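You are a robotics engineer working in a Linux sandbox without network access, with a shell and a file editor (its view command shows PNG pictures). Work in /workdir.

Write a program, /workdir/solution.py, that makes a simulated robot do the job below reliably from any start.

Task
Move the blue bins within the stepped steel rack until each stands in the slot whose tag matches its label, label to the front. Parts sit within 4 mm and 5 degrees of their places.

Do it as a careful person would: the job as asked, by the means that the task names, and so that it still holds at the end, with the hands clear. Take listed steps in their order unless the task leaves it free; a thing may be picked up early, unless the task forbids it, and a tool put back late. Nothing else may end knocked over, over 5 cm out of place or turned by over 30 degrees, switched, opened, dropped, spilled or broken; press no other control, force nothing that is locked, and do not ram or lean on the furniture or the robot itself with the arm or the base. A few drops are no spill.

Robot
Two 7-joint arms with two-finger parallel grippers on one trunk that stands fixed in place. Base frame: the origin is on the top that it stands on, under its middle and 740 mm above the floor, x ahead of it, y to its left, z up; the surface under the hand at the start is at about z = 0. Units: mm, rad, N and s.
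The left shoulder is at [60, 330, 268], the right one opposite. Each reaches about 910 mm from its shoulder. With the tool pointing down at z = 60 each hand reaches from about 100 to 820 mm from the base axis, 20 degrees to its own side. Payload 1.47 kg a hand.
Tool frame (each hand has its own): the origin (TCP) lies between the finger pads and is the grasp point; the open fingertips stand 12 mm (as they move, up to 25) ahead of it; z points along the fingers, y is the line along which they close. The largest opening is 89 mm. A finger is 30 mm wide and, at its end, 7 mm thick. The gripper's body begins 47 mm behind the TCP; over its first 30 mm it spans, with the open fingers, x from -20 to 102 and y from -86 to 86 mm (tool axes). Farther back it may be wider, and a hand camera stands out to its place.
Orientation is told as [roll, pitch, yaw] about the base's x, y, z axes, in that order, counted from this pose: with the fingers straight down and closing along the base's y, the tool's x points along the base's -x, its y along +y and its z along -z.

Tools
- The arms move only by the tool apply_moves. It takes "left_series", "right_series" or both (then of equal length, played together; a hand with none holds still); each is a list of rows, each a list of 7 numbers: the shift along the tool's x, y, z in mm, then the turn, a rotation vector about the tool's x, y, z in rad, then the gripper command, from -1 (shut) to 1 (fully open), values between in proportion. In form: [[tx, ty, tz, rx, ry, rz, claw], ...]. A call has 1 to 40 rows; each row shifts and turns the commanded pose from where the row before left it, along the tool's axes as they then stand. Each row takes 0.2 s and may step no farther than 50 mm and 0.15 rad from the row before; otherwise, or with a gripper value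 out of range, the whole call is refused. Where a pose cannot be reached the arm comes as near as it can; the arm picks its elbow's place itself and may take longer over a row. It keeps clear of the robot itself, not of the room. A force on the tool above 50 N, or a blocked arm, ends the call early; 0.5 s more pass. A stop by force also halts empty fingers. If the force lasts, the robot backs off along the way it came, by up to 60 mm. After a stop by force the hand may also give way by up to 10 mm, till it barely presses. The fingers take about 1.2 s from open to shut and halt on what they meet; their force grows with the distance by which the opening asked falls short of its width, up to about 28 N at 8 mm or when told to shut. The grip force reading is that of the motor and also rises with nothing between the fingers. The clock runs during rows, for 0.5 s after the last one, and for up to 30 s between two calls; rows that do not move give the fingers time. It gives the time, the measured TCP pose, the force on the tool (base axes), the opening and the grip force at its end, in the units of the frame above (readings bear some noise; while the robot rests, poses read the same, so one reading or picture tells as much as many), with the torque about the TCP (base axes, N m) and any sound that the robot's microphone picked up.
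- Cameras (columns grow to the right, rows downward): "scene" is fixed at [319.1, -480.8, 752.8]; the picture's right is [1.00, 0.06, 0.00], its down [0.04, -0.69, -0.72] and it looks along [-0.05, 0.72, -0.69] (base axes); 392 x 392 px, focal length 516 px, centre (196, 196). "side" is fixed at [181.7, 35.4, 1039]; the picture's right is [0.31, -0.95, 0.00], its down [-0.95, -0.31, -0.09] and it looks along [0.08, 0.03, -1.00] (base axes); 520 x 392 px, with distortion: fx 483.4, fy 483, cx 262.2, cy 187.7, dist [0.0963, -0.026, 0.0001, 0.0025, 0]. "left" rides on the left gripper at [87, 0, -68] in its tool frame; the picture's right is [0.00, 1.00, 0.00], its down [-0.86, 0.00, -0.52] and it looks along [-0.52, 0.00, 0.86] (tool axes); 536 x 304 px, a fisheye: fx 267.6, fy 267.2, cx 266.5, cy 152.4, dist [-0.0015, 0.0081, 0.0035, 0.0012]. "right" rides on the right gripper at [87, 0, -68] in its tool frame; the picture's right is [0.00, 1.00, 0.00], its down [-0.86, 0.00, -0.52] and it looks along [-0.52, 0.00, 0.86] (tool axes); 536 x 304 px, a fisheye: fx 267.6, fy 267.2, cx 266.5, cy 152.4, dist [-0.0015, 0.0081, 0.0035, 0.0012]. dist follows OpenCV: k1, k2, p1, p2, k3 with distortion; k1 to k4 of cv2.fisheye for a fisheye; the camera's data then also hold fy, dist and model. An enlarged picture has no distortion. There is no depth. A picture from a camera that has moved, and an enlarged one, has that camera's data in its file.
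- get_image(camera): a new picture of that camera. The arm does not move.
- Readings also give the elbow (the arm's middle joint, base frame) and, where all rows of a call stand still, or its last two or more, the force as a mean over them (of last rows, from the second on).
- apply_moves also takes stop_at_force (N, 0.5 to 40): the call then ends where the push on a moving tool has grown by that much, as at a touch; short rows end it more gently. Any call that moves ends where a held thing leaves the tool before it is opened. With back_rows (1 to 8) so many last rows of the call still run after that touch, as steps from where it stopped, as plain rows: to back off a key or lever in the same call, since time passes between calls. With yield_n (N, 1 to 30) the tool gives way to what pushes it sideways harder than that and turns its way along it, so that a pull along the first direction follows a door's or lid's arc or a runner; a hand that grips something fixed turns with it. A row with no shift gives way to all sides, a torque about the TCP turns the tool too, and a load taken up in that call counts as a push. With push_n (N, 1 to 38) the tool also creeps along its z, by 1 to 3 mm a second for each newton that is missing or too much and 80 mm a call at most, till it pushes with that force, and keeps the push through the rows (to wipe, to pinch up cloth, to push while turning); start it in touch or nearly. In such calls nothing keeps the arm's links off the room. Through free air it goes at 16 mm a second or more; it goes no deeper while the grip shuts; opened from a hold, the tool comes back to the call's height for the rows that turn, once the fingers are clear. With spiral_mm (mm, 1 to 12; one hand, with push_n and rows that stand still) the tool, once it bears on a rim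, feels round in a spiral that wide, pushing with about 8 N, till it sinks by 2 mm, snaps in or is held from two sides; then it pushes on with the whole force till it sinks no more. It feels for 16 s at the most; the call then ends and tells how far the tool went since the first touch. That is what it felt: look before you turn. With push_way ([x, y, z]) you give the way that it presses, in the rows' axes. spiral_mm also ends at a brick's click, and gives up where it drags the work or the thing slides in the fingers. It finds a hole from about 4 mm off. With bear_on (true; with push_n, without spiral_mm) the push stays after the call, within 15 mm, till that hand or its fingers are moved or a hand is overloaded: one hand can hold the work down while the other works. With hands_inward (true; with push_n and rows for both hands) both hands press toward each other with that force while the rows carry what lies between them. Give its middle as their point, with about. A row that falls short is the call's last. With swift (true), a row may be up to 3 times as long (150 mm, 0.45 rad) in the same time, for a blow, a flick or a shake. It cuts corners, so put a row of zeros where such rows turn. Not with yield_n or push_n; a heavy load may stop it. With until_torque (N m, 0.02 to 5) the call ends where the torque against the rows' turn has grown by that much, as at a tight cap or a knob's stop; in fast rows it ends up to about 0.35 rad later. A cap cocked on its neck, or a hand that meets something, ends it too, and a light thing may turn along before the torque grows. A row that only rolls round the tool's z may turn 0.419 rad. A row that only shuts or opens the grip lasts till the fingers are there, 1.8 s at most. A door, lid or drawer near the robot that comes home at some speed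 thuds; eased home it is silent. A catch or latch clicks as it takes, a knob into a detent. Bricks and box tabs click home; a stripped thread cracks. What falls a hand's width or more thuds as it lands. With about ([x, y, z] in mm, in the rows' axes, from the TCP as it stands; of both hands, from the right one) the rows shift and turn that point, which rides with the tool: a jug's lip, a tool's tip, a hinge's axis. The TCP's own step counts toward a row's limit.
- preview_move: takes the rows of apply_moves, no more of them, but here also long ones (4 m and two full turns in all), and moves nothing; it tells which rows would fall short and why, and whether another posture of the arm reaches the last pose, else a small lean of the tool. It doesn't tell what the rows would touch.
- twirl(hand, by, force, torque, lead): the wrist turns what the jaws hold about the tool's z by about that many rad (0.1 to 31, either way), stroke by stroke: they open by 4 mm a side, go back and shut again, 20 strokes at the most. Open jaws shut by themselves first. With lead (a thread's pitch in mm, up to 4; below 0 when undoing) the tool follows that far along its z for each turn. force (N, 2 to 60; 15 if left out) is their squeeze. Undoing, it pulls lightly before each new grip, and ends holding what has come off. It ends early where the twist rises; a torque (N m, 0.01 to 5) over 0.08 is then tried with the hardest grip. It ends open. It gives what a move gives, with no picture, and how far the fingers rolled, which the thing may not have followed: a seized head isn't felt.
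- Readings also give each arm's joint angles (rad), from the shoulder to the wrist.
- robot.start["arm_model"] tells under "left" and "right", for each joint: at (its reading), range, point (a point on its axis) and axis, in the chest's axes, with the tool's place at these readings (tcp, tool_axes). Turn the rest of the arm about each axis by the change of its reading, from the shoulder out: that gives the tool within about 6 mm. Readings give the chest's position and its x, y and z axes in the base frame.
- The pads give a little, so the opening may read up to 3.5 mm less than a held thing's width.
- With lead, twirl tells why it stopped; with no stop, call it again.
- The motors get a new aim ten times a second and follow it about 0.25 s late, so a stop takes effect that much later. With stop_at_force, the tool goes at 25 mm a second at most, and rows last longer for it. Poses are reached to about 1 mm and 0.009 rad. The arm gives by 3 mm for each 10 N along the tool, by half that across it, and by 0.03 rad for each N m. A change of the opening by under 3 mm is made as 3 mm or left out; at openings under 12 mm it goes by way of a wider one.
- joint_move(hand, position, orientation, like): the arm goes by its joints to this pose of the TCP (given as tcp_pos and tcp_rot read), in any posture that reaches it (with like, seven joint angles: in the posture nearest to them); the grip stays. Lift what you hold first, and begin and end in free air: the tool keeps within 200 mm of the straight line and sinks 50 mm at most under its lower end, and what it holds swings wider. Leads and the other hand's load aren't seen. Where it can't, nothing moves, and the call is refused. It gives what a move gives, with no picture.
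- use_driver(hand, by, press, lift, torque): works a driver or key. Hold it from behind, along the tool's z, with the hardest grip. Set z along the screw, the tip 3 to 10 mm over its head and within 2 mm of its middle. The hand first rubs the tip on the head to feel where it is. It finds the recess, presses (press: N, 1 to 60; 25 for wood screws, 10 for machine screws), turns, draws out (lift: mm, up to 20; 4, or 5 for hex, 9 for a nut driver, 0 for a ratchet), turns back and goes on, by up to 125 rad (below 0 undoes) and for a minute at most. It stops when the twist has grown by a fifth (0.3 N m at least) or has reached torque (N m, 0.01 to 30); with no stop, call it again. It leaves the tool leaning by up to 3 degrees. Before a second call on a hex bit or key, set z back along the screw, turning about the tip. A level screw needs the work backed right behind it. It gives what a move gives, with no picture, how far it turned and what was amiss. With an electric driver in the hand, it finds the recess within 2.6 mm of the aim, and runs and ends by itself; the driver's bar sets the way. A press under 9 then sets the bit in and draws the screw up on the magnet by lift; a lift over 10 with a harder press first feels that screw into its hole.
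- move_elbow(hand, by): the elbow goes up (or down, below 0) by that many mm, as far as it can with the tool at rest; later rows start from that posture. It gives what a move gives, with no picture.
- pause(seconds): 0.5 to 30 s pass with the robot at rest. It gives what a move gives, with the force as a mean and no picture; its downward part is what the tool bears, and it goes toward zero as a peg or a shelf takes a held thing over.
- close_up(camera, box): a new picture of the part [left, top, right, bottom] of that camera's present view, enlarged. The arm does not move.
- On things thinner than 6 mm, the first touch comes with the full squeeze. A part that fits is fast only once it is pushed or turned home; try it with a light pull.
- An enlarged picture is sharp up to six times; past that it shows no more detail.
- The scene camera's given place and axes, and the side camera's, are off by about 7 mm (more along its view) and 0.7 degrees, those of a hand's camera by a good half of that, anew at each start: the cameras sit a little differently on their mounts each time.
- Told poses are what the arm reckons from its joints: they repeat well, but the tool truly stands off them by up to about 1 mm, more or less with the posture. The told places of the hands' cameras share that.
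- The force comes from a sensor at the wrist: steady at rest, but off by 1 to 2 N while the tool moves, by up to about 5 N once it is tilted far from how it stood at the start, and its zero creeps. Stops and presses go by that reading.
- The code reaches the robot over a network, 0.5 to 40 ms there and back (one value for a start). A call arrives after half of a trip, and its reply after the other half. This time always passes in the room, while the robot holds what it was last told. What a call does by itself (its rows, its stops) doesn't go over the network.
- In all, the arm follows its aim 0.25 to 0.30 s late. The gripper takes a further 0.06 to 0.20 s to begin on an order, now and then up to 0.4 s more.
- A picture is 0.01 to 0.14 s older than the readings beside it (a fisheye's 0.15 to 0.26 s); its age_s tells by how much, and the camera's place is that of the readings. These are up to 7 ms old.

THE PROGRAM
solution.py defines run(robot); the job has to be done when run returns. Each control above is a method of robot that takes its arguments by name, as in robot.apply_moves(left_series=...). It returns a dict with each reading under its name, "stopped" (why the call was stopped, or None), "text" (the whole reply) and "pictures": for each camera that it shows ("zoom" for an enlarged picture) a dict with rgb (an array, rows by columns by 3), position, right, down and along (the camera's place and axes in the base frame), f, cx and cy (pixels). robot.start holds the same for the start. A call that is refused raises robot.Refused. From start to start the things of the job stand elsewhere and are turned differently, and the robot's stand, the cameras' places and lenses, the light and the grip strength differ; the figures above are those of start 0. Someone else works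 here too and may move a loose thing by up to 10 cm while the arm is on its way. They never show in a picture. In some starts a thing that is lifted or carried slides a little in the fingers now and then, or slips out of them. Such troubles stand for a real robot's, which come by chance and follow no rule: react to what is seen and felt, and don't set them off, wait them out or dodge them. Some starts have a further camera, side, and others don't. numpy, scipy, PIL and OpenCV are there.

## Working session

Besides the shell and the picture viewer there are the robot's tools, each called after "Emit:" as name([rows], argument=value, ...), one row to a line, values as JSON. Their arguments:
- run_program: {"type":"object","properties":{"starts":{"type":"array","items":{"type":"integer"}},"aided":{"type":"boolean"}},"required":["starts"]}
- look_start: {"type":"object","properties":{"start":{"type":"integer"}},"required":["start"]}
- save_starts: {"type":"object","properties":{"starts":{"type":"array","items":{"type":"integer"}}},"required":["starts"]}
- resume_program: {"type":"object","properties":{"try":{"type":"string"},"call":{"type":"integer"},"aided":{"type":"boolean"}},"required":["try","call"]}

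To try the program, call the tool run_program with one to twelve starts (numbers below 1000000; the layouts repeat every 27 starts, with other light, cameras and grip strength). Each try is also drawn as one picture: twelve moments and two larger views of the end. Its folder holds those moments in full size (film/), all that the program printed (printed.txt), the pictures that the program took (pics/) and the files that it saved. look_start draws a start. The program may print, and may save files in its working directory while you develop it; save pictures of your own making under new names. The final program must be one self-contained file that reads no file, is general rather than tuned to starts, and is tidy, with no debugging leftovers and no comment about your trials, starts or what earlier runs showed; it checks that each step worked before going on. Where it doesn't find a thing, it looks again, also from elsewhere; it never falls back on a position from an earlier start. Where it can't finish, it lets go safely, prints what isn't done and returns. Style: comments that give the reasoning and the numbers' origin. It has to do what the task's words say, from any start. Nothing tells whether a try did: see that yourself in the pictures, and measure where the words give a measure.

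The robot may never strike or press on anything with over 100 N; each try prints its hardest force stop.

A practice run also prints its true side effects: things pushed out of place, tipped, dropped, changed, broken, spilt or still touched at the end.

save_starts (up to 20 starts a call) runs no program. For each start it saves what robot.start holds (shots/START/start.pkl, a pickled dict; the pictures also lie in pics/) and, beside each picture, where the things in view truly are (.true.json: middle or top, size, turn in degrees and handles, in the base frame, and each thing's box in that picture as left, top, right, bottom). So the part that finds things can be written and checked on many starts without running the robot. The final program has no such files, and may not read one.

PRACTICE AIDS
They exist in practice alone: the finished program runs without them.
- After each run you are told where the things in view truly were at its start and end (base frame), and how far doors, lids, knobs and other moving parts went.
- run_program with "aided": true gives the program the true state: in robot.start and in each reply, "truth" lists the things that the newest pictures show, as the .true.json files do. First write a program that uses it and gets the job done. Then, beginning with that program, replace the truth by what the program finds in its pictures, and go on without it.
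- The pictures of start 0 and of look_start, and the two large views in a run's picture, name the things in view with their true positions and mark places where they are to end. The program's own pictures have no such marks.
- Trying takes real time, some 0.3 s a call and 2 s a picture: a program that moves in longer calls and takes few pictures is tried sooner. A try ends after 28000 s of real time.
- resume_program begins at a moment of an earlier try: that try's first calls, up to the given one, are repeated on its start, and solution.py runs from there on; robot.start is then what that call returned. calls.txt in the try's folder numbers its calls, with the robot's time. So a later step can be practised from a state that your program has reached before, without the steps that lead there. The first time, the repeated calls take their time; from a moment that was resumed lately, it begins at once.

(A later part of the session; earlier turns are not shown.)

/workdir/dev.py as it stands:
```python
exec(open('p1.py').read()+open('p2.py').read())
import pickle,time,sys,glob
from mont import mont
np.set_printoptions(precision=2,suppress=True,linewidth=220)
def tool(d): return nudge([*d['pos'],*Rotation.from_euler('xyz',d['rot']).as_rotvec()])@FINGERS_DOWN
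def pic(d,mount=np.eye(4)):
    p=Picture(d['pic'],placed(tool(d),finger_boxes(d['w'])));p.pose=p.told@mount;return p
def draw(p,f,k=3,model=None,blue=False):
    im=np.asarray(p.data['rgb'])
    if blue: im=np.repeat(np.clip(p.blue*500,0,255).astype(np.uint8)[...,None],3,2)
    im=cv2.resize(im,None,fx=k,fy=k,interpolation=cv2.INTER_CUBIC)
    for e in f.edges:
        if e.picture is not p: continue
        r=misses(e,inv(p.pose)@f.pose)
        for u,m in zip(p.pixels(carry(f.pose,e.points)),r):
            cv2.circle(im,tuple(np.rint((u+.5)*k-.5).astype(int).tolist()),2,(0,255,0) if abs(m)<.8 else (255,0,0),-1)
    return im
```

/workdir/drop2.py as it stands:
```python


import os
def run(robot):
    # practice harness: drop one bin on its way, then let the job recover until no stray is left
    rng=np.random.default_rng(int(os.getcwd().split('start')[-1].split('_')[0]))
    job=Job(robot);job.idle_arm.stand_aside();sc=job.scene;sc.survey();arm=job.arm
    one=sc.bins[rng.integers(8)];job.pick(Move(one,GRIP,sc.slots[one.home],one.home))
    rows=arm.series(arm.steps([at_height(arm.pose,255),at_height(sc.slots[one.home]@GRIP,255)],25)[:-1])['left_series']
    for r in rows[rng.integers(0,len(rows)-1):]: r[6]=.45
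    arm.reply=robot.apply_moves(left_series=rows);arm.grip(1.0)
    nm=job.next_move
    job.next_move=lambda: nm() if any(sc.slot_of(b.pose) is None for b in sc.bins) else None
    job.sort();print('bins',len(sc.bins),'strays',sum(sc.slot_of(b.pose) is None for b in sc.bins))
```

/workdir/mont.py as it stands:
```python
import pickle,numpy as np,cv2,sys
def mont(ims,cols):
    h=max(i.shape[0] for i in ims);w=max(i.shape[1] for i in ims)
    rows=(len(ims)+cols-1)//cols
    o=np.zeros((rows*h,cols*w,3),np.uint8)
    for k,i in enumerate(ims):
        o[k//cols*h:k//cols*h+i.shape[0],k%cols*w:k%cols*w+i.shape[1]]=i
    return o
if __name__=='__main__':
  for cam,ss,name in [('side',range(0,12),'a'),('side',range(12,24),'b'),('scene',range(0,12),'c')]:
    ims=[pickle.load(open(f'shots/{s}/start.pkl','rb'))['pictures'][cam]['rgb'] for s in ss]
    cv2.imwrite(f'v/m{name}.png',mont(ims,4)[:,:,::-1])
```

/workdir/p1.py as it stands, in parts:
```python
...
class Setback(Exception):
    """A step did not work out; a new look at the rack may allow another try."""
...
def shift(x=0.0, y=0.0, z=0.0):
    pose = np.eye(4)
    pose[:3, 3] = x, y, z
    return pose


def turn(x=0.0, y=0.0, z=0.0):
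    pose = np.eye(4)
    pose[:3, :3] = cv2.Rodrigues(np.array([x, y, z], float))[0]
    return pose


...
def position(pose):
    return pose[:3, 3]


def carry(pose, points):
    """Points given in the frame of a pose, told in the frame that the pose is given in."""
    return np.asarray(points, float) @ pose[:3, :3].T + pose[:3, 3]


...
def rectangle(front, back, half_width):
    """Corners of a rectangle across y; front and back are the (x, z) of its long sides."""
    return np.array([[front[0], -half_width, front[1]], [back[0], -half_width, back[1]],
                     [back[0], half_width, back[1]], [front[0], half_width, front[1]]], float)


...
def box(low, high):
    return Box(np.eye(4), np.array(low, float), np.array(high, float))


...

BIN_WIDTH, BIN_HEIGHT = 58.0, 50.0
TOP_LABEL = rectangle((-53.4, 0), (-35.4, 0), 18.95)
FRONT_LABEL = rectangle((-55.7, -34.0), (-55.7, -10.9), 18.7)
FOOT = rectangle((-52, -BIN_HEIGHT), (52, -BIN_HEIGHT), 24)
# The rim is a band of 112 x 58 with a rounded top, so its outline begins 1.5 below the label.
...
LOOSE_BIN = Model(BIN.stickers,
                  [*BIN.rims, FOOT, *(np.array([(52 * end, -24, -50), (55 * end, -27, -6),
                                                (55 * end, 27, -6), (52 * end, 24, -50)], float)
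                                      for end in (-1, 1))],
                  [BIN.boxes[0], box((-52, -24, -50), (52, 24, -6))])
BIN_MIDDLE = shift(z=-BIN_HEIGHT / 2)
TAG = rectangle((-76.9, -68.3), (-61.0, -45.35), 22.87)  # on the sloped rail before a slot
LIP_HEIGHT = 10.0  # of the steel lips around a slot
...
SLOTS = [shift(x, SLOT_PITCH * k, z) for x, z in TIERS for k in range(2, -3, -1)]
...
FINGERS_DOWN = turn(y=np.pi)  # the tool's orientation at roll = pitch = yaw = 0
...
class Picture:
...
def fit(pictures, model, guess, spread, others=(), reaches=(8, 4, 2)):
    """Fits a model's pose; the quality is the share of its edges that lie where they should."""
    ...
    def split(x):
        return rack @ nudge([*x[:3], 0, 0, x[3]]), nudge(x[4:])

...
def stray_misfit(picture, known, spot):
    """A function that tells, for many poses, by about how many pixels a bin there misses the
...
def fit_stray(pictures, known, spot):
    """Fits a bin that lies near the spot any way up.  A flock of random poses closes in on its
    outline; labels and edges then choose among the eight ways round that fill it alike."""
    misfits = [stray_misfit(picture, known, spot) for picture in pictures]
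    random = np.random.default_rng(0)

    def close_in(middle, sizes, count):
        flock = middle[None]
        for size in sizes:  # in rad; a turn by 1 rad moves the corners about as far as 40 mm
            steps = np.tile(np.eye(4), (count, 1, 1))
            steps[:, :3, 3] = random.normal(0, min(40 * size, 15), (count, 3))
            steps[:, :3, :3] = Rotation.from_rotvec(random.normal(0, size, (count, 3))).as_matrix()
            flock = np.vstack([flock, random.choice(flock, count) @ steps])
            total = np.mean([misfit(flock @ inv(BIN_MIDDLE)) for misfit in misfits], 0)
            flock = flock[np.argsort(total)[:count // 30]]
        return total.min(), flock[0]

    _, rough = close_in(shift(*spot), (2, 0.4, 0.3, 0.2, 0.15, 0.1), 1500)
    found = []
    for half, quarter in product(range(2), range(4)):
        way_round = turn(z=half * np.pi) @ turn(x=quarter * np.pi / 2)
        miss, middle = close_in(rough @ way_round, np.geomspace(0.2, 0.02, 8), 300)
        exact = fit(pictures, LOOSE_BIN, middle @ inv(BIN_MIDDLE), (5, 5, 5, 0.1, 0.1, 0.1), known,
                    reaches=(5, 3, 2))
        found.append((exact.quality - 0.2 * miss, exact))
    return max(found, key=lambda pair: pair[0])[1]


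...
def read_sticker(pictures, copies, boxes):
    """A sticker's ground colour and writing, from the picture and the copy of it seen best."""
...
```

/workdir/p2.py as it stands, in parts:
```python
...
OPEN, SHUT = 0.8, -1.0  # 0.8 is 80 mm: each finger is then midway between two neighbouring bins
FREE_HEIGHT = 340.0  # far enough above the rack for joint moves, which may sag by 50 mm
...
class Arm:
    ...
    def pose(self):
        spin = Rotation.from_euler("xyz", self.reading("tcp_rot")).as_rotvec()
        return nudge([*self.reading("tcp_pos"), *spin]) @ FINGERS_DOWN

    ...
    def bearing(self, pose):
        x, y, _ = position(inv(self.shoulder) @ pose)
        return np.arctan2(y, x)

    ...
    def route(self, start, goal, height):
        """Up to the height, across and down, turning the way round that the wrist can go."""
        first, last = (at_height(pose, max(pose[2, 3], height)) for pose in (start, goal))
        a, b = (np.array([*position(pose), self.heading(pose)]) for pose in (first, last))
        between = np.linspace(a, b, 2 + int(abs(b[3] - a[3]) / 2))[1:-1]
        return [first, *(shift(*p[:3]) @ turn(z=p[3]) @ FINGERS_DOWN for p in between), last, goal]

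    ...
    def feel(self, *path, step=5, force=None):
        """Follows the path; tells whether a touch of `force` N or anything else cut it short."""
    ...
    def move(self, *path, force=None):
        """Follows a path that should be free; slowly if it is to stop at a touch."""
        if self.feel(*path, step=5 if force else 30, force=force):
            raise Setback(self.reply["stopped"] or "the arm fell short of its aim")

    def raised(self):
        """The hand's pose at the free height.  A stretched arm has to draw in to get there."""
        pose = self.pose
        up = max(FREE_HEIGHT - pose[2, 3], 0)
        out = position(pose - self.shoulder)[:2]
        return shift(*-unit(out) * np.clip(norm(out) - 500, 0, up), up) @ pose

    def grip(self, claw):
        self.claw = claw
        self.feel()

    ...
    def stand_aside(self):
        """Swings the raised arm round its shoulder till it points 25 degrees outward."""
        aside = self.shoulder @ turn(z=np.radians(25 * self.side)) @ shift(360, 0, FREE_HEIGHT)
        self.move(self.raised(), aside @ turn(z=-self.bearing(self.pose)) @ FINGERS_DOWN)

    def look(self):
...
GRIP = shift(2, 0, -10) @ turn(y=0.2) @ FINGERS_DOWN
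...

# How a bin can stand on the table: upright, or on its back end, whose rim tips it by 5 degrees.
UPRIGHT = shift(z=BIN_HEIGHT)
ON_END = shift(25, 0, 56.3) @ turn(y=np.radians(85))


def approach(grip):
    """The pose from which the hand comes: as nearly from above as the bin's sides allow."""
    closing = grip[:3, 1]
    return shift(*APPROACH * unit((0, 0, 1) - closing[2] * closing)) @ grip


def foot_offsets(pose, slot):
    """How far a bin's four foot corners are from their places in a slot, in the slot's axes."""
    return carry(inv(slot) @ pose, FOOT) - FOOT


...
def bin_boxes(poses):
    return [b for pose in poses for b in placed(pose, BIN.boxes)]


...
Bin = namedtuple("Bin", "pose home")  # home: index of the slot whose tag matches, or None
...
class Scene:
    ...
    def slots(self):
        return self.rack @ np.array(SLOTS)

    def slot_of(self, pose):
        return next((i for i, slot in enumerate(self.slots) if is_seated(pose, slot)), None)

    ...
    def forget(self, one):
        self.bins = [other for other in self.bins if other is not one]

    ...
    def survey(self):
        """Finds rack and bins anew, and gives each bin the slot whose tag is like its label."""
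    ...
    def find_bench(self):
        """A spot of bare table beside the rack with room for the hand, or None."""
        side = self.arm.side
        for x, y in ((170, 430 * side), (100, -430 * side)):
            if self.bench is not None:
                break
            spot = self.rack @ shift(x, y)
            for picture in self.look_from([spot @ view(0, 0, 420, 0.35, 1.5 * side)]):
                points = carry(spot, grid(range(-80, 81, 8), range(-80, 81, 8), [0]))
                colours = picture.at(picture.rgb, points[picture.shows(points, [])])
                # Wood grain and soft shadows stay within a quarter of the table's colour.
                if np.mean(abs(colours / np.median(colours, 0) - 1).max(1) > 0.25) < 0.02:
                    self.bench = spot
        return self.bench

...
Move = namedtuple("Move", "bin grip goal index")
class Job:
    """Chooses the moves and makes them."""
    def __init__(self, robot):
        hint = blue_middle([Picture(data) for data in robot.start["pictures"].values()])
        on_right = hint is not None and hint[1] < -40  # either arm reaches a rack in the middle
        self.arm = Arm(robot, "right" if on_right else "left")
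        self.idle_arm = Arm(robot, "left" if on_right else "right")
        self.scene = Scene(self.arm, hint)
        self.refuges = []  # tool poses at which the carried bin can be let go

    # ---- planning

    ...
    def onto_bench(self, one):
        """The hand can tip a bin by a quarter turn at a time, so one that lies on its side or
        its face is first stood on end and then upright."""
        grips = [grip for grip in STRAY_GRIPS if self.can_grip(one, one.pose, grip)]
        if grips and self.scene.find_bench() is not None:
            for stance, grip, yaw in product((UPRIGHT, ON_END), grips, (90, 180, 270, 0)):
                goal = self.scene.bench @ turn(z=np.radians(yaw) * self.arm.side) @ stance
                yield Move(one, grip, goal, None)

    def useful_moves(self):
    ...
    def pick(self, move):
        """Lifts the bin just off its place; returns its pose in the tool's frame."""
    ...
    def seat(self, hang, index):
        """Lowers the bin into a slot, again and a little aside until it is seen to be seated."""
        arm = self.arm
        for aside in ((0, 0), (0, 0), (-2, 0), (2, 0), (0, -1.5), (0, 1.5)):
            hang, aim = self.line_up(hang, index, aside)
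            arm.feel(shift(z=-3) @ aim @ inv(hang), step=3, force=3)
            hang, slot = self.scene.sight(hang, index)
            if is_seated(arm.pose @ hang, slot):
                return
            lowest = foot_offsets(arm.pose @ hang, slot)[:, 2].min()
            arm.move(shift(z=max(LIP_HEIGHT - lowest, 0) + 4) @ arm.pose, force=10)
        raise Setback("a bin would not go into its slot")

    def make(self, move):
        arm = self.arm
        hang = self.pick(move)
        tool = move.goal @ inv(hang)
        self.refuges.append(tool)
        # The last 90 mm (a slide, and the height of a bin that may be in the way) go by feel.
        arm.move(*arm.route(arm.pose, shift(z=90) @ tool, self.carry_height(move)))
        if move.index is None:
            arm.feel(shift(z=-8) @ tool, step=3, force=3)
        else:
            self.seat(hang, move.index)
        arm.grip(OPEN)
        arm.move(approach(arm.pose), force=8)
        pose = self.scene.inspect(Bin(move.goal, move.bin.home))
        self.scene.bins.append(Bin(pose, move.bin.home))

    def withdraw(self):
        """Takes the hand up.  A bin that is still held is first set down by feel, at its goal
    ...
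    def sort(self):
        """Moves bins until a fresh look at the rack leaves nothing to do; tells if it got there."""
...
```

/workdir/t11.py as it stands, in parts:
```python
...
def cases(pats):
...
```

```bash
cd /workdir && python - <<'E'
s=open('p1.py').read()
def rep(a,b):
    global s
    assert s.count(a)==1,(s.count(a),a)
    s=s.replace(a,b)
rep("FOOT = rectangle((-52, -BIN_HEIGHT), (52, -BIN_HEIGHT), 24)","FOOT = rectangle((-50, -49), (50, -49), 22)  # runs along the floor's rounded edge")
rep('''(np.array([(52 * end, -24, -50), (55 * end, -27, -6),
                                                (55 * end, 27, -6), (52 * end, 24, -50)], float)''','''(np.array([(50 * end, -22, -49), (53 * end, -25, -6),
                                                (53 * end, 25, -6), (50 * end, 22, -49)], float)''')
rep("box((-52, -24, -50), (52, 24, -6))","box((-50, -22, -49), (50, 22, -6))")
rep("BIN_WIDTH, BIN_HEIGHT = 58.0, 50.0","BIN_HEIGHT = 50.0")
open('p1.py','w').write(s)
E
grep -n BIN_WIDTH p1.py p2.py; cat > t13.py <<'E'
from t11 import *
from multiprocessing import Pool
C=list(cases(['015_start11[4578]','014_start127','012_start1[12]*','015_start120']))
def tilt(p): return np.degrees(np.arccos(np.clip(p[2,2],-1,1)))
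def one(i):
    name,P,known,spot,t=C[i];o=[]
    for s,e,m in fit_stray(P,known,spot):
        r=fit(P,LOOSE_BIN._replace(stickers=[]),e.pose,(5,5,5,.1,.1,.1),known,reaches=(2,))
        m2=np.mean([stray_misfit(p,known,spot)(e.pose[None])[0] for p in P])
        o.append((tilt(e.pose),e.quality,r.quality,m,m2,norm(carry(e.pose,[0,0,-25])-t['centre'])))
    return '%s %s | '%(name[4:],t['tilt'])+' '.join('(%.0f q%.2f r%.2f m%.1f %.1f d%.0f)'%x for x in o[:4])
cv2.setNumThreads(0)
with Pool(4) as p: print('\n'.join(p.map(one,range(len(C)))))
E
nproc; time python t13.py
```

```text
2
start114 82 | (79 q0.71 r0.69 m3.4 4.1 d2) (82 q0.55 r0.65 m2.8 3.3 d0) (168 q0.52 r0.54 m3.5 3.9 d8) (163 q0.40 r0.59 m3.3 3.9 d7)
start114 82 | (78 q0.66 r0.68 m3.7 4.5 d2) (81 q0.51 r0.66 m3.1 3.7 d2) (168 q0.51 r0.49 m3.7 4.0 d8) (168 q0.34 r0.54 m3.5 3.8 d6)
start115 82 | (82 q0.63 r0.72 m1.0 1.4 d3) (161 q0.61 r0.61 m1.0 1.3 d4) (74 q0.57 r0.69 m1.2 1.7 d4) (161 q0.45 r0.61 m1.1 1.5 d4)
start115 89 | (89 q0.72 r0.79 m1.4 2.3 d2) (89 q0.51 r0.52 m2.6 3.0 d2) (91 q0.47 r0.49 m2.5 2.9 d4) (89 q0.50 r0.79 m3.2 4.7 d2)
start115 89 | (88 q0.71 r0.78 m1.4 2.3 d2) (91 q0.54 r0.54 m2.6 3.1 d6) (90 q0.52 r0.56 m2.6 2.9 d3) (89 q0.50 r0.78 m3.2 4.7 d1)
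start117 46 | (47 q0.60 r0.48 m0.1 0.3 d1) (133 q0.34 r0.19 m0.9 1.4 d4) (140 q0.21 r0.24 m0.8 1.1 d5) (131 q0.23 r0.31 m1.2 1.3 d3)
start117 46 | (46 q0.59 r0.43 m4.1 4.4 d1) (140 q0.31 r0.18 m4.3 5.4 d5) (126 q0.25 r0.31 m4.5 5.3 d3) (168 q0.18 r0.19 m4.4 4.5 d18)
start117 0 | (1 q0.71 r0.63 m1.0 1.4 d0) (159 q0.41 r0.43 m1.1 1.5 d8) (121 q0.44 r0.43 m1.5 1.6 d12) (161 q0.34 r0.37 m1.1 1.5 d10)
start118 24 | (24 q0.74 r0.64 m-0.2 -0.1 d2) (149 q0.52 r0.53 m2.0 2.6 d14) (146 q0.38 r0.35 m1.5 2.2 d7) (137 q0.42 r0.41 m2.0 2.1 d9)
start127 82 | (141 q0.38 r0.54 m1.1 1.5 d9) (130 q0.37 r0.38 m1.1 1.8 d11) (153 q0.29 r0.35 m1.0 1.2 d20) (111 q0.22 r0.24 m1.3 1.9 d5)
start127 82 | (160 q0.63 r0.68 m0.8 1.0 d2) (82 q0.57 r0.78 m1.2 1.4 d2) (78 q0.61 r0.83 m1.5 1.7 d2) (100 q0.45 r0.52 m1.1 1.9 d9)
start116 22 | (22 q0.70 r0.64 m0.9 1.9 d0) (141 q0.37 r0.34 m2.5 2.8 d14) (129 q0.34 r0.35 m2.5 2.8 d14) (140 q0.35 r0.38 m2.6 2.8 d13)
start119 0 | (0 q0.68 r0.63 m-0.6 -0.4 d1) (167 q0.45 r0.42 m0.5 1.2 d9) (156 q0.41 r0.44 m0.9 1.0 d21) (94 q0.24 r0.37 m0.9 1.3 d7)
start120 120 | (120 q0.83 r0.83 m2.1 2.3 d1) (121 q0.66 r0.82 m2.3 2.8 d1) (145 q0.63 r0.62 m2.4 3.4 d4) (145 q0.48 r0.63 m2.6 4.0 d4)
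start120 120 | (120 q0.83 r0.83 m1.7 2.0 d1) (120 q0.67 r0.83 m1.9 2.4 d1) (147 q0.58 r0.59 m2.0 2.9 d4) (147 q0.48 r0.60 m2.3 3.7 d4)
start120 153 | (153 q0.95 r0.94 m1.1 1.4 d2) (115 q0.72 r0.72 m2.0 2.6 d6) (153 q0.73 r0.94 m2.2 2.9 d2) (117 q0.51 r0.68 m2.6 3.9 d7)
start120 153 | (152 q0.95 r0.95 m1.1 1.4 d2) (152 q0.74 r0.95 m2.2 2.9 d3) (114 q0.71 r0.71 m2.1 2.7 d7) (115 q0.51 r0.68 m2.7 4.0 d7)
real	1m35.967s
user	3m0.914s
sys	0m1.278s
```

```bash
cd /workdir && python - <<'E'
s=open('p1.py').read()
def rep(a,b):
    global s
    assert s.count(a)==1,(s.count(a),a)
    s=s.replace(a,b)
a=s.index("    _, rough = close_in(shift(*spot)");b=s.index("\n\n# ---",a)
s=s[:a]+'''    def refine(model, middle):
        return fit(pictures, model, middle @ inv(BIN_MIDDLE), (5, 5, 5, 0.1, 0.1, 0.1), known,
                   reaches=(5, 3, 2))

    def merit(candidate):  # a label's own edges are left out here: in the shade they hardly show
        miss, middle = candidate
        return refine(LOOSE_BIN._replace(stickers=[]), middle).quality - 0.2 * miss

    _, rough = close_in(shift(*spot), (2, 0.4, 0.3, 0.2, 0.15, 0.1), 1500)
    ways_round = [close_in(rough @ turn(z=half * np.pi) @ turn(x=quarter * np.pi / 2),
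                           np.geomspace(0.2, 0.02, 8), 300)
                  for half, quarter in product(range(2), range(4))]
    return refine(LOOSE_BIN, max(ways_round, key=merit)[1])
'''+s[b:]
open('p1.py','w').write(s)

s=open('p2.py').read()
rep('''# How a bin can stand on the table: upright, or on its back end, whose rim tips it by 5 degrees.
UPRIGHT = shift(z=BIN_HEIGHT)
ON_END = shift(25, 0, 56.3) @ turn(y=np.radians(85))
''','''# How a bin can stand on the table: upright, on its front, or on its back, where the rim tips it
# by 5 degrees.  On end, its opening best looks along x, which leads away from the rack.
ON_END = (shift(25, 0, 56) @ turn(y=np.pi / 2) @ turn(z=np.pi),
          shift(25, 0, 56) @ turn(y=np.radians(95)))
STANCES = [turn(z=quarter * np.pi / 2) @ stance for ways_up in ([shift(z=BIN_HEIGHT)], ON_END)
           for quarter, stance in product((0, -1, 1, 2), ways_up)]
''')
rep('''        for x, y in ((170, 430 * side), (100, -430 * side)):
            if self.bench is not None:
                break
            spot = self.rack @ shift(x, y)
''','''        for x, y in ((170, 430 * side), (100, -430 * side)):
            if self.bench is not None:
                break
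            spot = self.rack @ shift(x, y)
''')
rep('''                    self.bench = spot
''','''                    self.bench = spot @ turn(z=np.sign(y) * np.pi / 2)
''')
rep('''            for stance, grip, yaw in product((UPRIGHT, ON_END), grips, (90, 180, 270, 0)):
                goal = self.scene.bench @ turn(z=np.radians(yaw) * self.arm.side) @ stance
                yield Move(one, grip, goal, None)
''','''            for goal, grip in product(self.scene.bench @ np.array(STANCES), grips):
                if not any(np.allclose(goal, used) for used in self.used_stances):
                    yield Move(one, grip, goal, None)
''')
rep('''  # tool poses at which the carried bin can be let go
''','''  # tool poses at which the carried bin can be let go
        self.used_stances = []  # none is used twice, or a stray might be turned over for ever
''')
rep('''        if move.index is None:
''','''        if move.index is None:
            self.used_stances.append(move.goal)
''')
rep('''        """Swings the raised arm round its shoulder till it points 25 degrees outward."""
        aside = self.shoulder @ turn(z=np.radians(25 * self.side)) @ shift(360, 0, FREE_HEIGHT)
        self.move(self.raised(), aside @ turn(z=-self.bearing(self.pose)) @ FINGERS_DOWN)
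''','''        """Swings the raised arm round its shoulder till it points 25 degrees outward."""
        aside = self.shoulder @ turn(z=np.radians(25 * self.side)) @ shift(360, 0, FREE_HEIGHT)
        self.move(self.raised(), aside @ turn(z=-self.bearing(self.pose)) @ FINGERS_DOWN)
''')
open('p2.py','w').write(s)
E
python - <<'E'
import os;os.chdir('/workdir')
exec(open('p1.py').read()+open('p2.py').read())
np.set_printoptions(precision=1,suppress=True,linewidth=200)
pts=np.array([(56,0,-6),(56,0,-1.5),(51.5,0,-46),(-56,0,-6),(-55.7,0,-34),(0,0,-25)])
for a in (85,95): print(a,carry(shift(25,0,56)@turn(y=np.radians(a)),pts)[:,2])
for p in ON_END: print(carry(p,pts)[:,2],carry(p,pts)[-1],p[:3,2])
E
```

```text
85 [ -0.3   0.1   0.7 111.3 108.5  53.8]
95 [  0.7   0.3   8.7 112.3 114.5  58.2]
[112.  112.  107.5   0.    0.3  56. ] [ 0.  0. 56.] [1. 0. 0.]
[  0.7   0.3   8.7 112.3 114.5  58.2] [ 0.1  0.  58.2] [ 1.   0.  -0.1]
```

```bash
cd /workdir && python - <<'E'
s=open('p2.py').read()
def rep(a,b):
    global s
    assert s.count(a)==1,(s.count(a),a)
    s=s.replace(a,b)
rep("np.radians(95)","np.radians(85)")
rep('''        """Swings the raised arm round its shoulder till it points 25 degrees outward."""
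        aside = self.shoulder @ turn(z=np.radians(25 * self.side)) @ shift(360, 0, FREE_HEIGHT)
''','''        """Swings the arm round its shoulder till it points 25 degrees outward, at a height
        that is well over the rack and keeps the wrist under the fixed cameras."""
        aside = self.shoulder @ turn(z=np.radians(25 * self.side)) @ shift(360, 0, 270)
''')
open('p2.py','w').write(s)
E
cat >> drop2.py <<'E'
_um=Job.useful_moves
def _only_strays(s):
    for m in _um(s):
        if s.scene.slot_of(m.bin.pose) is None: yield m
Job.useful_moves=_only_strays
E
cat p1.py p2.py drop2.py rec.py > solution.py; python -c "import solution"
```

```text
(no output)
```

Emit:
run_program(starts=[115,122,123,126,128,129,130,131], aided=true)

```text
start 115: the program ran to its end; ended at 74 s after 56 calls; force stops 0; side effects: none; picture: runs/016_start115/film.png
truly, at the start (base frame, mm): numbered bin middle [338.0, -192.0, 143.0], turned -90.0 degrees; numbered bin middle [192.0, -192.0, 60.0], turned -90.0 degrees; numbered bin middle [192.0, 192.0, 60.0], turned -90.0 degrees; numbered bin middle [338.0, 96.0, 143.0], turned -90.0 degrees; numbered bin middle [192.0, 96.0, 60.0], turned -90.0 degrees; numbered bin middle [338.0, -96.0, 143.0], turned -90.0 degrees; numbered bin middle [192.0, 0.0, 60.0], turned -90.0 degrees; numbered bin middle [338.0, 192.0, 143.0], turned -90.0 degrees
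truly, at the end (base frame, mm): numbered bin middle [338.0, -192.0, 143.0], turned -90.0 degrees; numbered bin middle [192.0, -192.0, 60.0], turned -90.0 degrees; numbered bin middle [192.0, 192.0, 60.0], turned -90.0 degrees; numbered bin middle [361.0, -31.0, 156.0], turned -90.0 degrees; numbered bin middle [192.0, 96.0, 60.0], turned -90.0 degrees; numbered bin middle [338.0, -97.0, 143.0], turned -89.0 degrees; numbered bin middle [192.0, 0.0, 60.0], turned -90.0 degrees; numbered bin middle [338.0, 192.0, 143.0], turned -90.0 degrees
bins 8 strays 1

start 122: the program ran to its end; ended at 169 s after 112 calls; force stops 0; side effects: none; picture: runs/016_start122/film.png
truly, at the start (base frame, mm): numbered bin middle [388.0, -142.0, 143.0], turned -90.0 degrees; numbered bin middle [242.0, -142.0, 60.0], turned -90.0 degrees; numbered bin middle [242.0, 242.0, 60.0], turned -90.0 degrees; numbered bin middle [388.0, 146.0, 143.0], turned -90.0 degrees; numbered bin middle [242.0, 146.0, 60.0], turned -90.0 degrees; numbered bin middle [388.0, -46.0, 143.0], turned -90.0 degrees; numbered bin middle [242.0, 50.0, 60.0], turned -90.0 degrees; numbered bin middle [388.0, 242.0, 143.0], turned -90.0 degrees
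truly, at the end (base frame, mm): numbered bin middle [388.0, -142.0, 143.0], turned -90.0 degrees; numbered bin middle [242.0, -142.0, 60.0], turned -90.0 degrees; numbered bin middle [242.0, 243.0, 60.0], turned -90.0 degrees; numbered bin middle [390.0, 146.0, 143.0], turned -91.0 degrees; numbered bin middle [242.0, 147.0, 60.0], turned -90.0 degrees; numbered bin middle [243.0, -46.0, 60.0], turned -90.0 degrees; numbered bin middle [242.0, 50.0, 60.0], turned -90.0 degrees; numbered bin middle [388.0, 242.0, 143.0], turned -90.0 degrees
bins 8 strays 0

start 123: the program ran to its end; ended at 174 s after 293 calls; force stops 0; side effects: none; picture: runs/016_start123/film.png
truly, at the start (base frame, mm): numbered bin middle [388.0, -42.0, 143.0], turned -90.0 degrees; numbered bin middle [242.0, -42.0, 60.0], turned -90.0 degrees; numbered bin middle [242.0, 342.0, 60.0], turned -90.0 degrees; numbered bin middle [388.0, 246.0, 143.0], turned -90.0 degrees; numbered bin middle [242.0, 246.0, 60.0], turned -90.0 degrees; numbered bin middle [388.0, 54.0, 143.0], turned -90.0 degrees; numbered bin middle [242.0, 150.0, 60.0], turned -90.0 degrees; numbered bin middle [388.0, 342.0, 143.0], turned -90.0 degrees
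truly, at the end (base frame, mm): numbered bin middle [388.0, -42.0, 143.0], turned -90.0 degrees; numbered bin middle [242.0, -42.0, 60.0], turned -90.0 degrees; numbered bin middle [212.0, 371.0, 77.0], turned 23.0 degrees; numbered bin middle [388.0, 246.0, 143.0], turned -90.0 degrees; numbered bin middle [242.0, 247.0, 60.0], turned -90.0 degrees; numbered bin middle [388.0, 54.0, 143.0], turned -90.0 degrees; numbered bin middle [242.0, 150.0, 60.0], turned -90.0 degrees; numbered bin middle [388.0, 342.0, 143.0], turned -90.0 degrees
Looking again: the arm fell short of its aim
bins 8 strays 1

start 126: the program ran to its end; ended at 162 s after 103 calls; force stops 0; side effects: none; picture: runs/016_start126/film.png
truly, at the start (base frame, mm): numbered bin middle [338.0, -192.0, 143.0], turned -90.0 degrees; numbered bin middle [192.0, -192.0, 60.0], turned -90.0 degrees; numbered bin middle [192.0, 192.0, 60.0], turned -90.0 degrees; numbered bin middle [338.0, 96.0, 143.0], turned -90.0 degrees; numbered bin middle [192.0, 96.0, 60.0], turned -90.0 degrees; numbered bin middle [338.0, -96.0, 143.0], turned -90.0 degrees; numbered bin middle [192.0, 0.0, 60.0], turned -90.0 degrees; numbered bin middle [338.0, 192.0, 143.0], turned -90.0 degrees
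truly, at the end (base frame, mm): numbered bin middle [338.0, -192.0, 143.0], turned -90.0 degrees; numbered bin middle [192.0, -192.0, 60.0], turned -90.0 degrees; numbered bin middle [192.0, 192.0, 60.0], turned -90.0 degrees; numbered bin middle [338.0, 96.0, 143.0], turned -90.0 degrees; numbered bin middle [192.0, 96.0, 60.0], turned -90.0 degrees; numbered bin middle [338.0, -96.0, 143.0], turned -90.0 degrees; numbered bin middle [193.0, 1.0, 60.0], turned -90.0 degrees; numbered bin middle [338.0, 192.0, 143.0], turned -90.0 degrees
bins 8 strays 0

start 128: the program ran to its end; ended at 119 s after 86 calls; force stops 0; side effects: none; picture: runs/016_start128/film.png
truly, at the start (base frame, mm): numbered bin middle [338.0, -192.0, 143.0], turned -90.0 degrees; numbered bin middle [192.0, -192.0, 60.0], turned -90.0 degrees; numbered bin middle [192.0, 192.0, 60.0], turned -90.0 degrees; numbered bin middle [338.0, 96.0, 143.0], turned -90.0 degrees; numbered bin middle [192.0, 96.0, 60.0], turned -90.0 degrees; numbered bin middle [338.0, -96.0, 143.0], turned -90.0 degrees; numbered bin middle [192.0, 0.0, 60.0], turned -90.0 degrees; numbered bin middle [338.0, 192.0, 143.0], turned -90.0 degrees
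truly, at the end (base frame, mm): numbered bin middle [338.0, -192.0, 143.0], turned -90.0 degrees; numbered bin middle [192.0, -192.0, 60.0], turned -90.0 degrees; numbered bin middle [192.0, 192.0, 60.0], turned -90.0 degrees; numbered bin middle [193.0, -96.0, 60.0], turned -90.0 degrees; numbered bin middle [192.0, 96.0, 60.0], turned -90.0 degrees; numbered bin middle [338.0, -98.0, 143.0], turned -90.0 degrees; numbered bin middle [192.0, 0.0, 60.0], turned -90.0 degrees; numbered bin middle [338.0, 192.0, 143.0], turned -90.0 degrees
bins 8 strays 0

start 129: the program ran to its end; ended at 273 s after 162 calls; force stops 0; side effects: none; picture: runs/016_start129/film.png
truly, at the start (base frame, mm): numbered bin middle [388.0, -142.0, 143.0], turned -90.0 degrees; numbered bin middle [242.0, -142.0, 60.0], turned -90.0 degrees; numbered bin middle [242.0, 242.0, 60.0], turned -90.0 degrees; numbered bin middle [388.0, 146.0, 143.0], turned -90.0 degrees; numbered bin middle [242.0, 146.0, 60.0], turned -90.0 degrees; numbered bin middle [388.0, -46.0, 143.0], turned -90.0 degrees; numbered bin middle [242.0, 50.0, 60.0], turned -90.0 degrees; numbered bin middle [388.0, 242.0, 143.0], turned -90.0 degrees
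truly, at the end (base frame, mm): numbered bin middle [388.0, -142.0, 143.0], turned -90.0 degrees; numbered bin middle [242.0, -142.0, 60.0], turned -90.0 degrees; numbered bin middle [241.0, 242.0, 60.0], turned -89.0 degrees; numbered bin middle [388.0, 145.0, 143.0], turned -89.0 degrees; numbered bin middle [242.0, 146.0, 60.0], turned -90.0 degrees; numbered bin middle [388.0, -46.0, 143.0], turned -90.0 degrees; numbered bin middle [242.0, 50.0, 60.0], turned -90.0 degrees; numbered bin middle [243.0, -47.0, 60.0], turned -90.0 degrees
Looking again: a bin is not where it should be
bins 8 strays 0

start 130: the program ran to its end; ended at 158 s after 102 calls; force stops 0; side effects: none; picture: runs/016_start130/film.png
truly, at the start (base frame, mm): numbered bin middle [338.0, -192.0, 143.0], turned -90.0 degrees; numbered bin middle [192.0, -192.0, 60.0], turned -90.0 degrees; numbered bin middle [192.0, 192.0, 60.0], turned -90.0 degrees; numbered bin middle [338.0, 96.0, 143.0], turned -90.0 degrees; numbered bin middle [192.0, 96.0, 60.0], turned -90.0 degrees; numbered bin middle [338.0, -96.0, 143.0], turned -90.0 degrees; numbered bin middle [192.0, 0.0, 60.0], turned -90.0 degrees; numbered bin middle [338.0, 192.0, 143.0], turned -90.0 degrees
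truly, at the end (base frame, mm): numbered bin middle [338.0, -192.0, 143.0], turned -90.0 degrees; numbered bin middle [192.0, -192.0, 60.0], turned -90.0 degrees; numbered bin middle [192.0, 192.0, 60.0], turned -90.0 degrees; numbered bin middle [193.0, -97.0, 60.0], turned -90.0 degrees; numbered bin middle [192.0, 96.0, 60.0], turned -90.0 degrees; numbered bin middle [338.0, -96.0, 143.0], turned -90.0 degrees; numbered bin middle [192.0, 0.0, 60.0], turned -90.0 degrees; numbered bin middle [338.0, 192.0, 143.0], turned -90.0 degrees
bins 8 strays 0

start 131: the program ran to its end; ended at 205 s after 117 calls; force stops 0; side effects: none; picture: runs/016_start131/film.png
truly, at the start (base frame, mm): numbered bin middle [388.0, -142.0, 143.0], turned -90.0 degrees; numbered bin middle [242.0, -142.0, 60.0], turned -90.0 degrees; numbered bin middle [242.0, 242.0, 60.0], turned -90.0 degrees; numbered bin middle [388.0, 146.0, 143.0], turned -90.0 degrees; numbered bin middle [242.0, 146.0, 60.0], turned -90.0 degrees; numbered bin middle [388.0, -46.0, 143.0], turned -90.0 degrees; numbered bin middle [242.0, 50.0, 60.0], turned -90.0 degrees; numbered bin middle [388.0, 242.0, 143.0], turned -90.0 degrees
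truly, at the end (base frame, mm): numbered bin middle [388.0, -142.0, 143.0], turned -90.0 degrees; numbered bin middle [243.0, -46.0, 60.0], turned -90.0 degrees; numbered bin middle [242.0, 242.0, 60.0], turned -90.0 degrees; numbered bin middle [388.0, 146.0, 143.0], turned -90.0 degrees; numbered bin middle [242.0, 146.0, 60.0], turned -90.0 degrees; numbered bin middle [390.0, -45.0, 143.0], turned -91.0 degrees; numbered bin middle [241.0, 52.0, 60.0], turned -90.0 degrees; numbered bin middle [388.0, 242.0, 143.0], turned -90.0 degrees
bins 8 strays 0
```

```bash
cd /workdir && for s in 115 123 129 131 128; do echo == $s; grep -E "fit_stray|next_move|fitq bin1" runs/016_start$s/log.txt | sed 's/  */ /g' | cut -c1-130 | grep -vE "bin1 (1.00|0.[6-9])" | head -10; done; sed -n '/fit_stray/,$p' runs/016_start115/log.txt | grep -c preview; sed -n '/fit_stray/,$p' runs/016_start115/log.txt | tail -4|cut -c1-200;  ./lg 016_start123 170 | grep -A9 "next_move home" | head -12;  grep preview runs/016_start123/log.txt | sed -e 's/.*(row [0-9]*://' -e 's/;.*//g' | grep -v "\[\]"| cut -c1-110 | sort | uniq -c | sort -rn | head -5
```

```text
== 115
 fit_stray 0.69 spot [362.85 -29.51 143.9 ] c [358.56 -31.13 158.35] tilt 82 None
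 next_move None
== 123
 fit_stray 0.80 spot [212.88 368.92 81.84] c [213.09 370.85 75.39] tilt 31 None
 next_move home 7 to None [412.65 580.6 50.05 0. 0. 90.05] grip [-25. 0. 3. -17.97 -0. 179.1 ]
 fit_stray 0.82 spot [213.2 368.83 82.25] c [213.13 370.72 75.56] tilt 31 None
 next_move None
== 129
 fit_stray 0.66 spot [217.04 406.65 50.92] c [214.25 417.14 22.69] tilt 176 None
 next_move home 3 to None [436.07 479.01 56.13 -0.03 85. 0.03] grip [ 0. -0. -37. 0. -134.16 0. ]
 next_move home 3 to None [411.07 479. 50.13 0. 0. 0.04] grip [ 0. 0. -13. -70.1 -0. 165.79]
 fitq bin1 0.39 [ 3.21 -1.05 0.01 0.59 2.48 0.18]
 fit_stray 0.63 spot [415.04 482.63 70.44] c [412.67 480.3 54.37] tilt 88 None
 next_move home 0 to None [411.07 479. 50.13 0. 0. 90.04] grip [ 0. 0. -13. 0. 45.84 0. ]
 next_move home 0 to 3 [241.32 -46.94 85.03 0. 0. 0. ] grip [ 2. 0. -10. 0. 11.46 0. ]
== 131
 fit_stray 0.93 spot [229.67 -3.38 95.6 ] c [233.16 2.76 105.64] tilt 114 None
 next_move home None to None [436.56 479.73 56.06 127.27 -0.03 127.27] grip [ 25. -0. -45. -0. 134.16 -0. ]
 next_move home None to None [411.56 479.74 50.06 0. 0. 89.97] grip [ 0. 0. -13. 0. 45.84 0. ]
 fitq bin1 0.57 [-0. -1.56 -0.74 0.07 2.16 0.93]
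 next_move home None to 3 [241.33 -46.18 85.06 0. 0. -0.03] grip [ 2. 0. -10. 0. 11.46 0. ]
== 128
 fit_stray 0.69 spot [372.85 20.71 131.9 ] c [361.9 20.25 155.42] tilt 1 None
 next_move home 8 to 3 [192.18 -96.94 85.06 0. 0. 0.13] grip [ 2. 0. -10. 0. 11.46 0. ]
0
      0 [145.51 -96.8  168.     0.     0.     0.  ] 
      5 [ 145.77 -191.79  168.      0.      0.      0.  ] 
      8 [162.63 -55.53 161.49  81.97  -9.9   -7.79]
    next_move None
 next_move home 7 to None [412.65 580.6 50.05 0. 0. 90.05] grip [-25. 0. 3. -17.97 -0. 179.1 ]
89 107.2 apply l 40 [210.6, 331.9, 144.5] [0.309, 0.674, -0.965] w 80.5 F [-0.1, -0.2, 0.5] q [-2.31 0.66 3.05 2.92 -0.48 1.51 3.03] 
90 108.0 apply l 1 [211.4, 331.4, 144.1] [0.309, 0.672, -0.967] w 80.5 F [-0.2, -0.2, 0.3] q [-2.31 0.66 3.05 2.92 -0.48 1.51 3.03] 
91 PIC 19 ([212.0, 371.0, 77.0], 32, 23.0)
 fitq bin1 0.82 [ 1.23 0.07 1.14 -0.11 -0.69 -0.16]
 inspect [ 1.23 0.07 1.14 -0.11 -0.69 -0.16] c [212.37 371.41 77.07]
92 111.2 apply l 14 8 [223.3, 338.6, 95.4] [0.307, 0.674, -0.974] w 80.5 F [-0.3, -0.1, 0.6] q [-2.4 0.47 3.04 2.97 -0.56 1.27 3.07] 
93 112.0 apply l 1 [223.3, 338.5, 95.5] [0.307, 0.674, -0.974] w 80.5 F [-0.3, -0.1, 0.6] q [-2.4 0.47 3.04 2.97 -0.56 1.27 3.07] 
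94 112.7 apply l 1 [223.3, 338.5, 95.5] [0.307, 0.674, -0.974] w 80.5 F [-0.3, -0.1, 0.7] q [-2.4 0.47 3.04 2.97 -0.56 1.27 3.07] 
95 115.9 apply l 13 15 [211.1, 333.9, 151.4] [0.307, 0.674, -0.974] w 80.5 F [-0.2, -0.1, 0.1] q [-2.31 0.69 3.05 2.92 -0.48 1.54 3.01] 
    176  the arm would meet the robot's body
     11  joint 2, 4 at its end (1 is at the shoulder)
```

```bash
cd /workdir && python - <<'E'
s=open('p2.py').read()
def rep(a,b):
    global s
    assert s.count(a)==1,(s.count(a),a)
    s=s.replace(a,b)
rep('''        x, y, _ = position(inv(self.shoulder) @ pose)
''','''        """The direction from the shoulder to the wrist, which lies 247 mm behind the TCP."""
        x, y, _ = carry(inv(self.shoulder) @ pose, (0, 0, -247))
''')
rep('''            lowest = foot_offsets(arm.pose @ hang, slot)[:, 2].min()
''','''            lowest = foot_offsets(arm.pose @ hang, slot)[:, 2].min()
            if lowest > 3 * LIP_HEIGHT:
                raise Setback("something is in the slot")
''')
open('p2.py','w').write(s)
E
cat > odd1.py <<'E'


import os
def run(robot):
    # practice harness: wrong beliefs and a reversed bin
    n=int(os.getcwd().split('start')[-1].split('_')[0])
    job=Job(robot);job.idle_arm.stand_aside();sc=job.scene;sc.survey();arm=job.arm
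    at=lambda i: next(b for b in sc.bins if sc.slot_of(b.pose)==i)
    if n%4<2:
        i=(1,8)[n%4];one=at(i);m=Move(one,shift(0,0,-10)@FINGERS_DOWN,sc.slots[i]@turn(z=np.pi),None)
        hang=job.pick(m);t=m.goal@inv(hang);arm.move(*arm.route(arm.pose,shift(z=20)@t,260));arm.feel(shift(z=-3)@t,step=3,force=3);arm.grip(OPEN);arm.move(approach(arm.pose))
        um=Job.useful_moves
        Job.useful_moves=lambda s:(m for m in um(s) if sc.slot_of(m.bin.pose) is None)
    else:
        try:
            if n%4==2:
                sc.forget(at(8));job.make(Move(at(0),GRIP,sc.slots[8],8))
            else:
                one=at(2);sc.forget(one);one=Bin(sc.slots[3],one.home);sc.bins.append(one);job.make(Move(one,GRIP,sc.slots[7],7))
        except Setback as e: print('setback',e);job.withdraw()
        Job.useful_moves=lambda s:iter(())
    job.sort();print('bins',len(sc.bins),'strays',sum(sc.slot_of(b.pose) is None for b in sc.bins))
E
cat p1.py p2.py odd1.py rec.py > solution.py; python -c "import solution"
```

```text
(no output)
```

Emit:
run_program(starts=[132,133,134,135], aided=true)

```text
start 132: the program ran to its end; ended at 191 s after 108 calls; force stops 0; side effects: none; picture: runs/017_start132/film.png
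truly, at the start (base frame, mm): numbered bin middle [338.0, -192.0, 143.0], turned -90.0 degrees; numbered bin middle [192.0, -192.0, 60.0], turned -90.0 degrees; numbered bin middle [192.0, 192.0, 60.0], turned -90.0 degrees; numbered bin middle [338.0, 96.0, 143.0], turned -90.0 degrees; numbered bin middle [192.0, 96.0, 60.0], turned -90.0 degrees; numbered bin middle [338.0, -96.0, 143.0], turned -90.0 degrees; numbered bin middle [192.0, 0.0, 60.0], turned -90.0 degrees; numbered bin middle [338.0, 192.0, 143.0], turned -90.0 degrees
truly, at the end (base frame, mm): numbered bin middle [338.0, -192.0, 143.0], turned -90.0 degrees; numbered bin middle [192.0, -192.0, 60.0], turned -90.0 degrees; numbered bin middle [192.0, 192.0, 60.0], turned -90.0 degrees; numbered bin middle [338.0, 96.0, 143.0], turned -90.0 degrees; numbered bin middle [192.0, 95.0, 60.0], turned -90.0 degrees; numbered bin middle [338.0, -96.0, 143.0], turned -90.0 degrees; numbered bin middle [192.0, 0.0, 60.0], turned -90.0 degrees; numbered bin middle [338.0, 192.0, 143.0], turned -90.0 degrees
bins 8 strays 0

start 133: the program ran to its end; ended at 143 s after 91 calls; force stops 0; side effects: none; picture: runs/017_start133/film.png
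truly, at the start (base frame, mm): numbered bin middle [388.0, -142.0, 143.0], turned -90.0 degrees; numbered bin middle [242.0, -142.0, 60.0], turned -90.0 degrees; numbered bin middle [242.0, 242.0, 60.0], turned -90.0 degrees; numbered bin middle [388.0, 146.0, 143.0], turned -90.0 degrees; numbered bin middle [242.0, 146.0, 60.0], turned -90.0 degrees; numbered bin middle [388.0, -46.0, 143.0], turned -90.0 degrees; numbered bin middle [242.0, 50.0, 60.0], turned -90.0 degrees; numbered bin middle [388.0, 242.0, 143.0], turned -90.0 degrees
truly, at the end (base frame, mm): numbered bin middle [388.0, -142.0, 143.0], turned -90.0 degrees; numbered bin middle [242.0, -142.0, 60.0], turned -90.0 degrees; numbered bin middle [242.0, 242.0, 60.0], turned -90.0 degrees; numbered bin middle [388.0, 146.0, 143.0], turned -90.0 degrees; numbered bin middle [242.0, 146.0, 60.0], turned -90.0 degrees; numbered bin middle [242.0, -46.0, 60.0], turned -90.0 degrees; numbered bin middle [242.0, 50.0, 60.0], turned -90.0 degrees; numbered bin middle [388.0, 242.0, 143.0], turned -90.0 degrees
bins 8 strays 0

start 134: the program ran to its end; ended at 90 s after 48 calls; force stops 0; side effects: none; picture: runs/017_start134/film.png
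truly, at the start (base frame, mm): numbered bin middle [388.0, -142.0, 143.0], turned -90.0 degrees; numbered bin middle [242.0, -142.0, 60.0], turned -90.0 degrees; numbered bin middle [242.0, 242.0, 60.0], turned -90.0 degrees; numbered bin middle [388.0, 146.0, 143.0], turned -90.0 degrees; numbered bin middle [242.0, 146.0, 60.0], turned -90.0 degrees; numbered bin middle [388.0, -46.0, 143.0], turned -90.0 degrees; numbered bin middle [242.0, 50.0, 60.0], turned -90.0 degrees; numbered bin middle [388.0, 242.0, 143.0], turned -90.0 degrees
truly, at the end (base frame, mm): numbered bin middle [388.0, -142.0, 143.0], turned -90.0 degrees; numbered bin middle [242.0, -142.0, 60.0], turned -90.0 degrees; numbered bin middle [243.0, 242.0, 60.0], turned -90.0 degrees; numbered bin middle [388.0, 146.0, 143.0], turned -90.0 degrees; numbered bin middle [242.0, 146.0, 60.0], turned -90.0 degrees; numbered bin middle [388.0, -46.0, 143.0], turned -90.0 degrees; numbered bin middle [242.0, 50.0, 60.0], turned -90.0 degrees; numbered bin middle [388.0, 242.0, 143.0], turned -90.0 degrees
setback something is in the slot
bins 8 strays 0

start 135: the program ran to its end; ended at 53 s after 36 calls; force stops 0; side effects: none; picture: runs/017_start135/film.png
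truly, at the start (base frame, mm): numbered bin middle [388.0, -42.0, 143.0], turned -90.0 degrees; numbered bin middle [242.0, -42.0, 60.0], turned -90.0 degrees; numbered bin middle [242.0, 342.0, 60.0], turned -90.0 degrees; numbered bin middle [388.0, 246.0, 143.0], turned -90.0 degrees; numbered bin middle [242.0, 246.0, 60.0], turned -90.0 degrees; numbered bin middle [388.0, 54.0, 143.0], turned -90.0 degrees; numbered bin middle [242.0, 150.0, 60.0], turned -90.0 degrees; numbered bin middle [388.0, 342.0, 143.0], turned -90.0 degrees
truly, at the end (base frame, mm): numbered bin middle [388.0, -42.0, 143.0], turned -90.0 degrees; numbered bin middle [242.0, -42.0, 60.0], turned -90.0 degrees; numbered bin middle [242.0, 342.0, 60.0], turned -90.0 degrees; numbered bin middle [388.0, 246.0, 143.0], turned -90.0 degrees; numbered bin middle [242.0, 246.0, 60.0], turned -90.0 degrees; numbered bin middle [388.0, 54.0, 143.0], turned -90.0 degrees; numbered bin middle [242.0, 150.0, 60.0], turned -90.0 degrees; numbered bin middle [388.0, 342.0, 143.0], turned -90.0 degrees
setback a bin is not where it should be
bins 8 strays 0
```

```bash
cd /workdir && sed -n 247,279p runs/013_start310/log.txt | grep -E "apply" | sed 's/  */ /g' | cut -c1-200; cat > t14.py <<'E'
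from dev import *
lo,hi=[],[]
for f in sorted(glob.glob('runs/01[3567]*/D.pkl')):
    D=pickle.load(open(f,'rb'))
    if 'rack' not in D[0]: continue
    P=[pic(d,D[0]['mount']) for d in D[:5]];sl=D[0]['rack']@np.array(SLOTS)
    B=bin_boxes([sl[i] for i in (0,1,2,4,5,6,8,9)])
    r=[]
    for s in sl:
        t=read_sticker(P,[carry(s,TAG)],B);ink=np.sum(t.writing[:,3:-3]**2,1);r.append(ink[11:23].sum()/ink.sum())
    r=np.array(r);lo.append(np.delete(r,[2,4]).min());hi.append(r[[2,4]].max())
print(len(lo),np.sort(lo)[:5],np.sort(hi)[-5:])
E
python t14.py
```

```text
119 203.8 apply l 14 8 [195.0, -1.0, 75.7] [-0.003, 0.203, 0.0] w 79.5 F [-0.7, 0.6, -0.2] q [ 0.65 -0.03 0.46 2.56 0.3 0.72 -2.27] 
120 205.6 apply l 1 [195.0, -1.0, 75.8] [-0.003, 0.203, 0.0] w 57.6 F [-0.6, 0.6, 0.0] q [ 0.65 -0.03 0.46 2.56 0.3 0.73 -2.27] 
121 207.0 apply l 4 10 [194.9, -1.2, 90.5] [-0.003, 0.203, 0.0] w 57.6 F [-0.5, 0.6, -1.1] q [ 0.65 -0.08 0.45 2.55 0.31 0.78 -2.28] 
122 210.3 apply l 14 [194.5, 95.3, 166.2] [-0.002, 0.204, 0.0] w 57.6 F [-0.7, 0.5, -0.6] q [ 0.65 -0.55 0.26 2.69 0.32 1.13 -2.43] 
124 214.5 apply l 16 4 [195.1, 95.0, 93.4] [-0.002, 0.266, 0.002] w 57.6 F [-0.8, 0.7, -1.1] q [ 0.67 -0.33 0.25 2.77 0.37 0.89 -2.51] 
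126 216.3 apply l 7 3 [195.3, 95.2, 83.7] [-0.001, 0.278, 0.002] w 57.6 F [-0.9, 0.9, -0.1] q [ 0.67 -0.29 0.25 2.77 0.38 0.86 -2.52] stopped in row 5 (left hand): the force on the tool changed by as 
128 217.6 apply l 3 10 [195.1, 95.3, 93.5] [-0.001, 0.278, 0.004] w 57.6 F [-0.7, 0.8, -1.3] q [ 0.67 -0.32 0.24 2.77 0.38 0.9 -2.51] 
130 219.4 apply l 7 3 [194.9, 95.4, 83.6] [-0.001, 0.278, 0.002] w 57.6 F [-0.9, 0.7, -0.2] q [ 0.67 -0.29 0.25 2.77 0.38 0.86 -2.52] stopped in row 5 (left hand): the force on the tool changed by as 
132 220.8 apply l 1 [194.9, 95.4, 83.6] [-0.001, 0.278, 0.002] w 79.5 F [-0.5, 0.8, -0.3] q [ 0.67 -0.29 0.25 2.77 0.38 0.86 -2.52] 
133 223.9 apply l 13 8 [194.8, 95.5, 140.7] [-0.001, 0.278, 0.002] w 79.5 F [-0.7, 0.8, -0.6] q [ 0.66 -0.45 0.22 2.7 0.35 1.08 -2.48] 
32 [0.96 0.97 0.97 0.97 0.98] [0.49 0.49 0.49 0.51 0.51]
```

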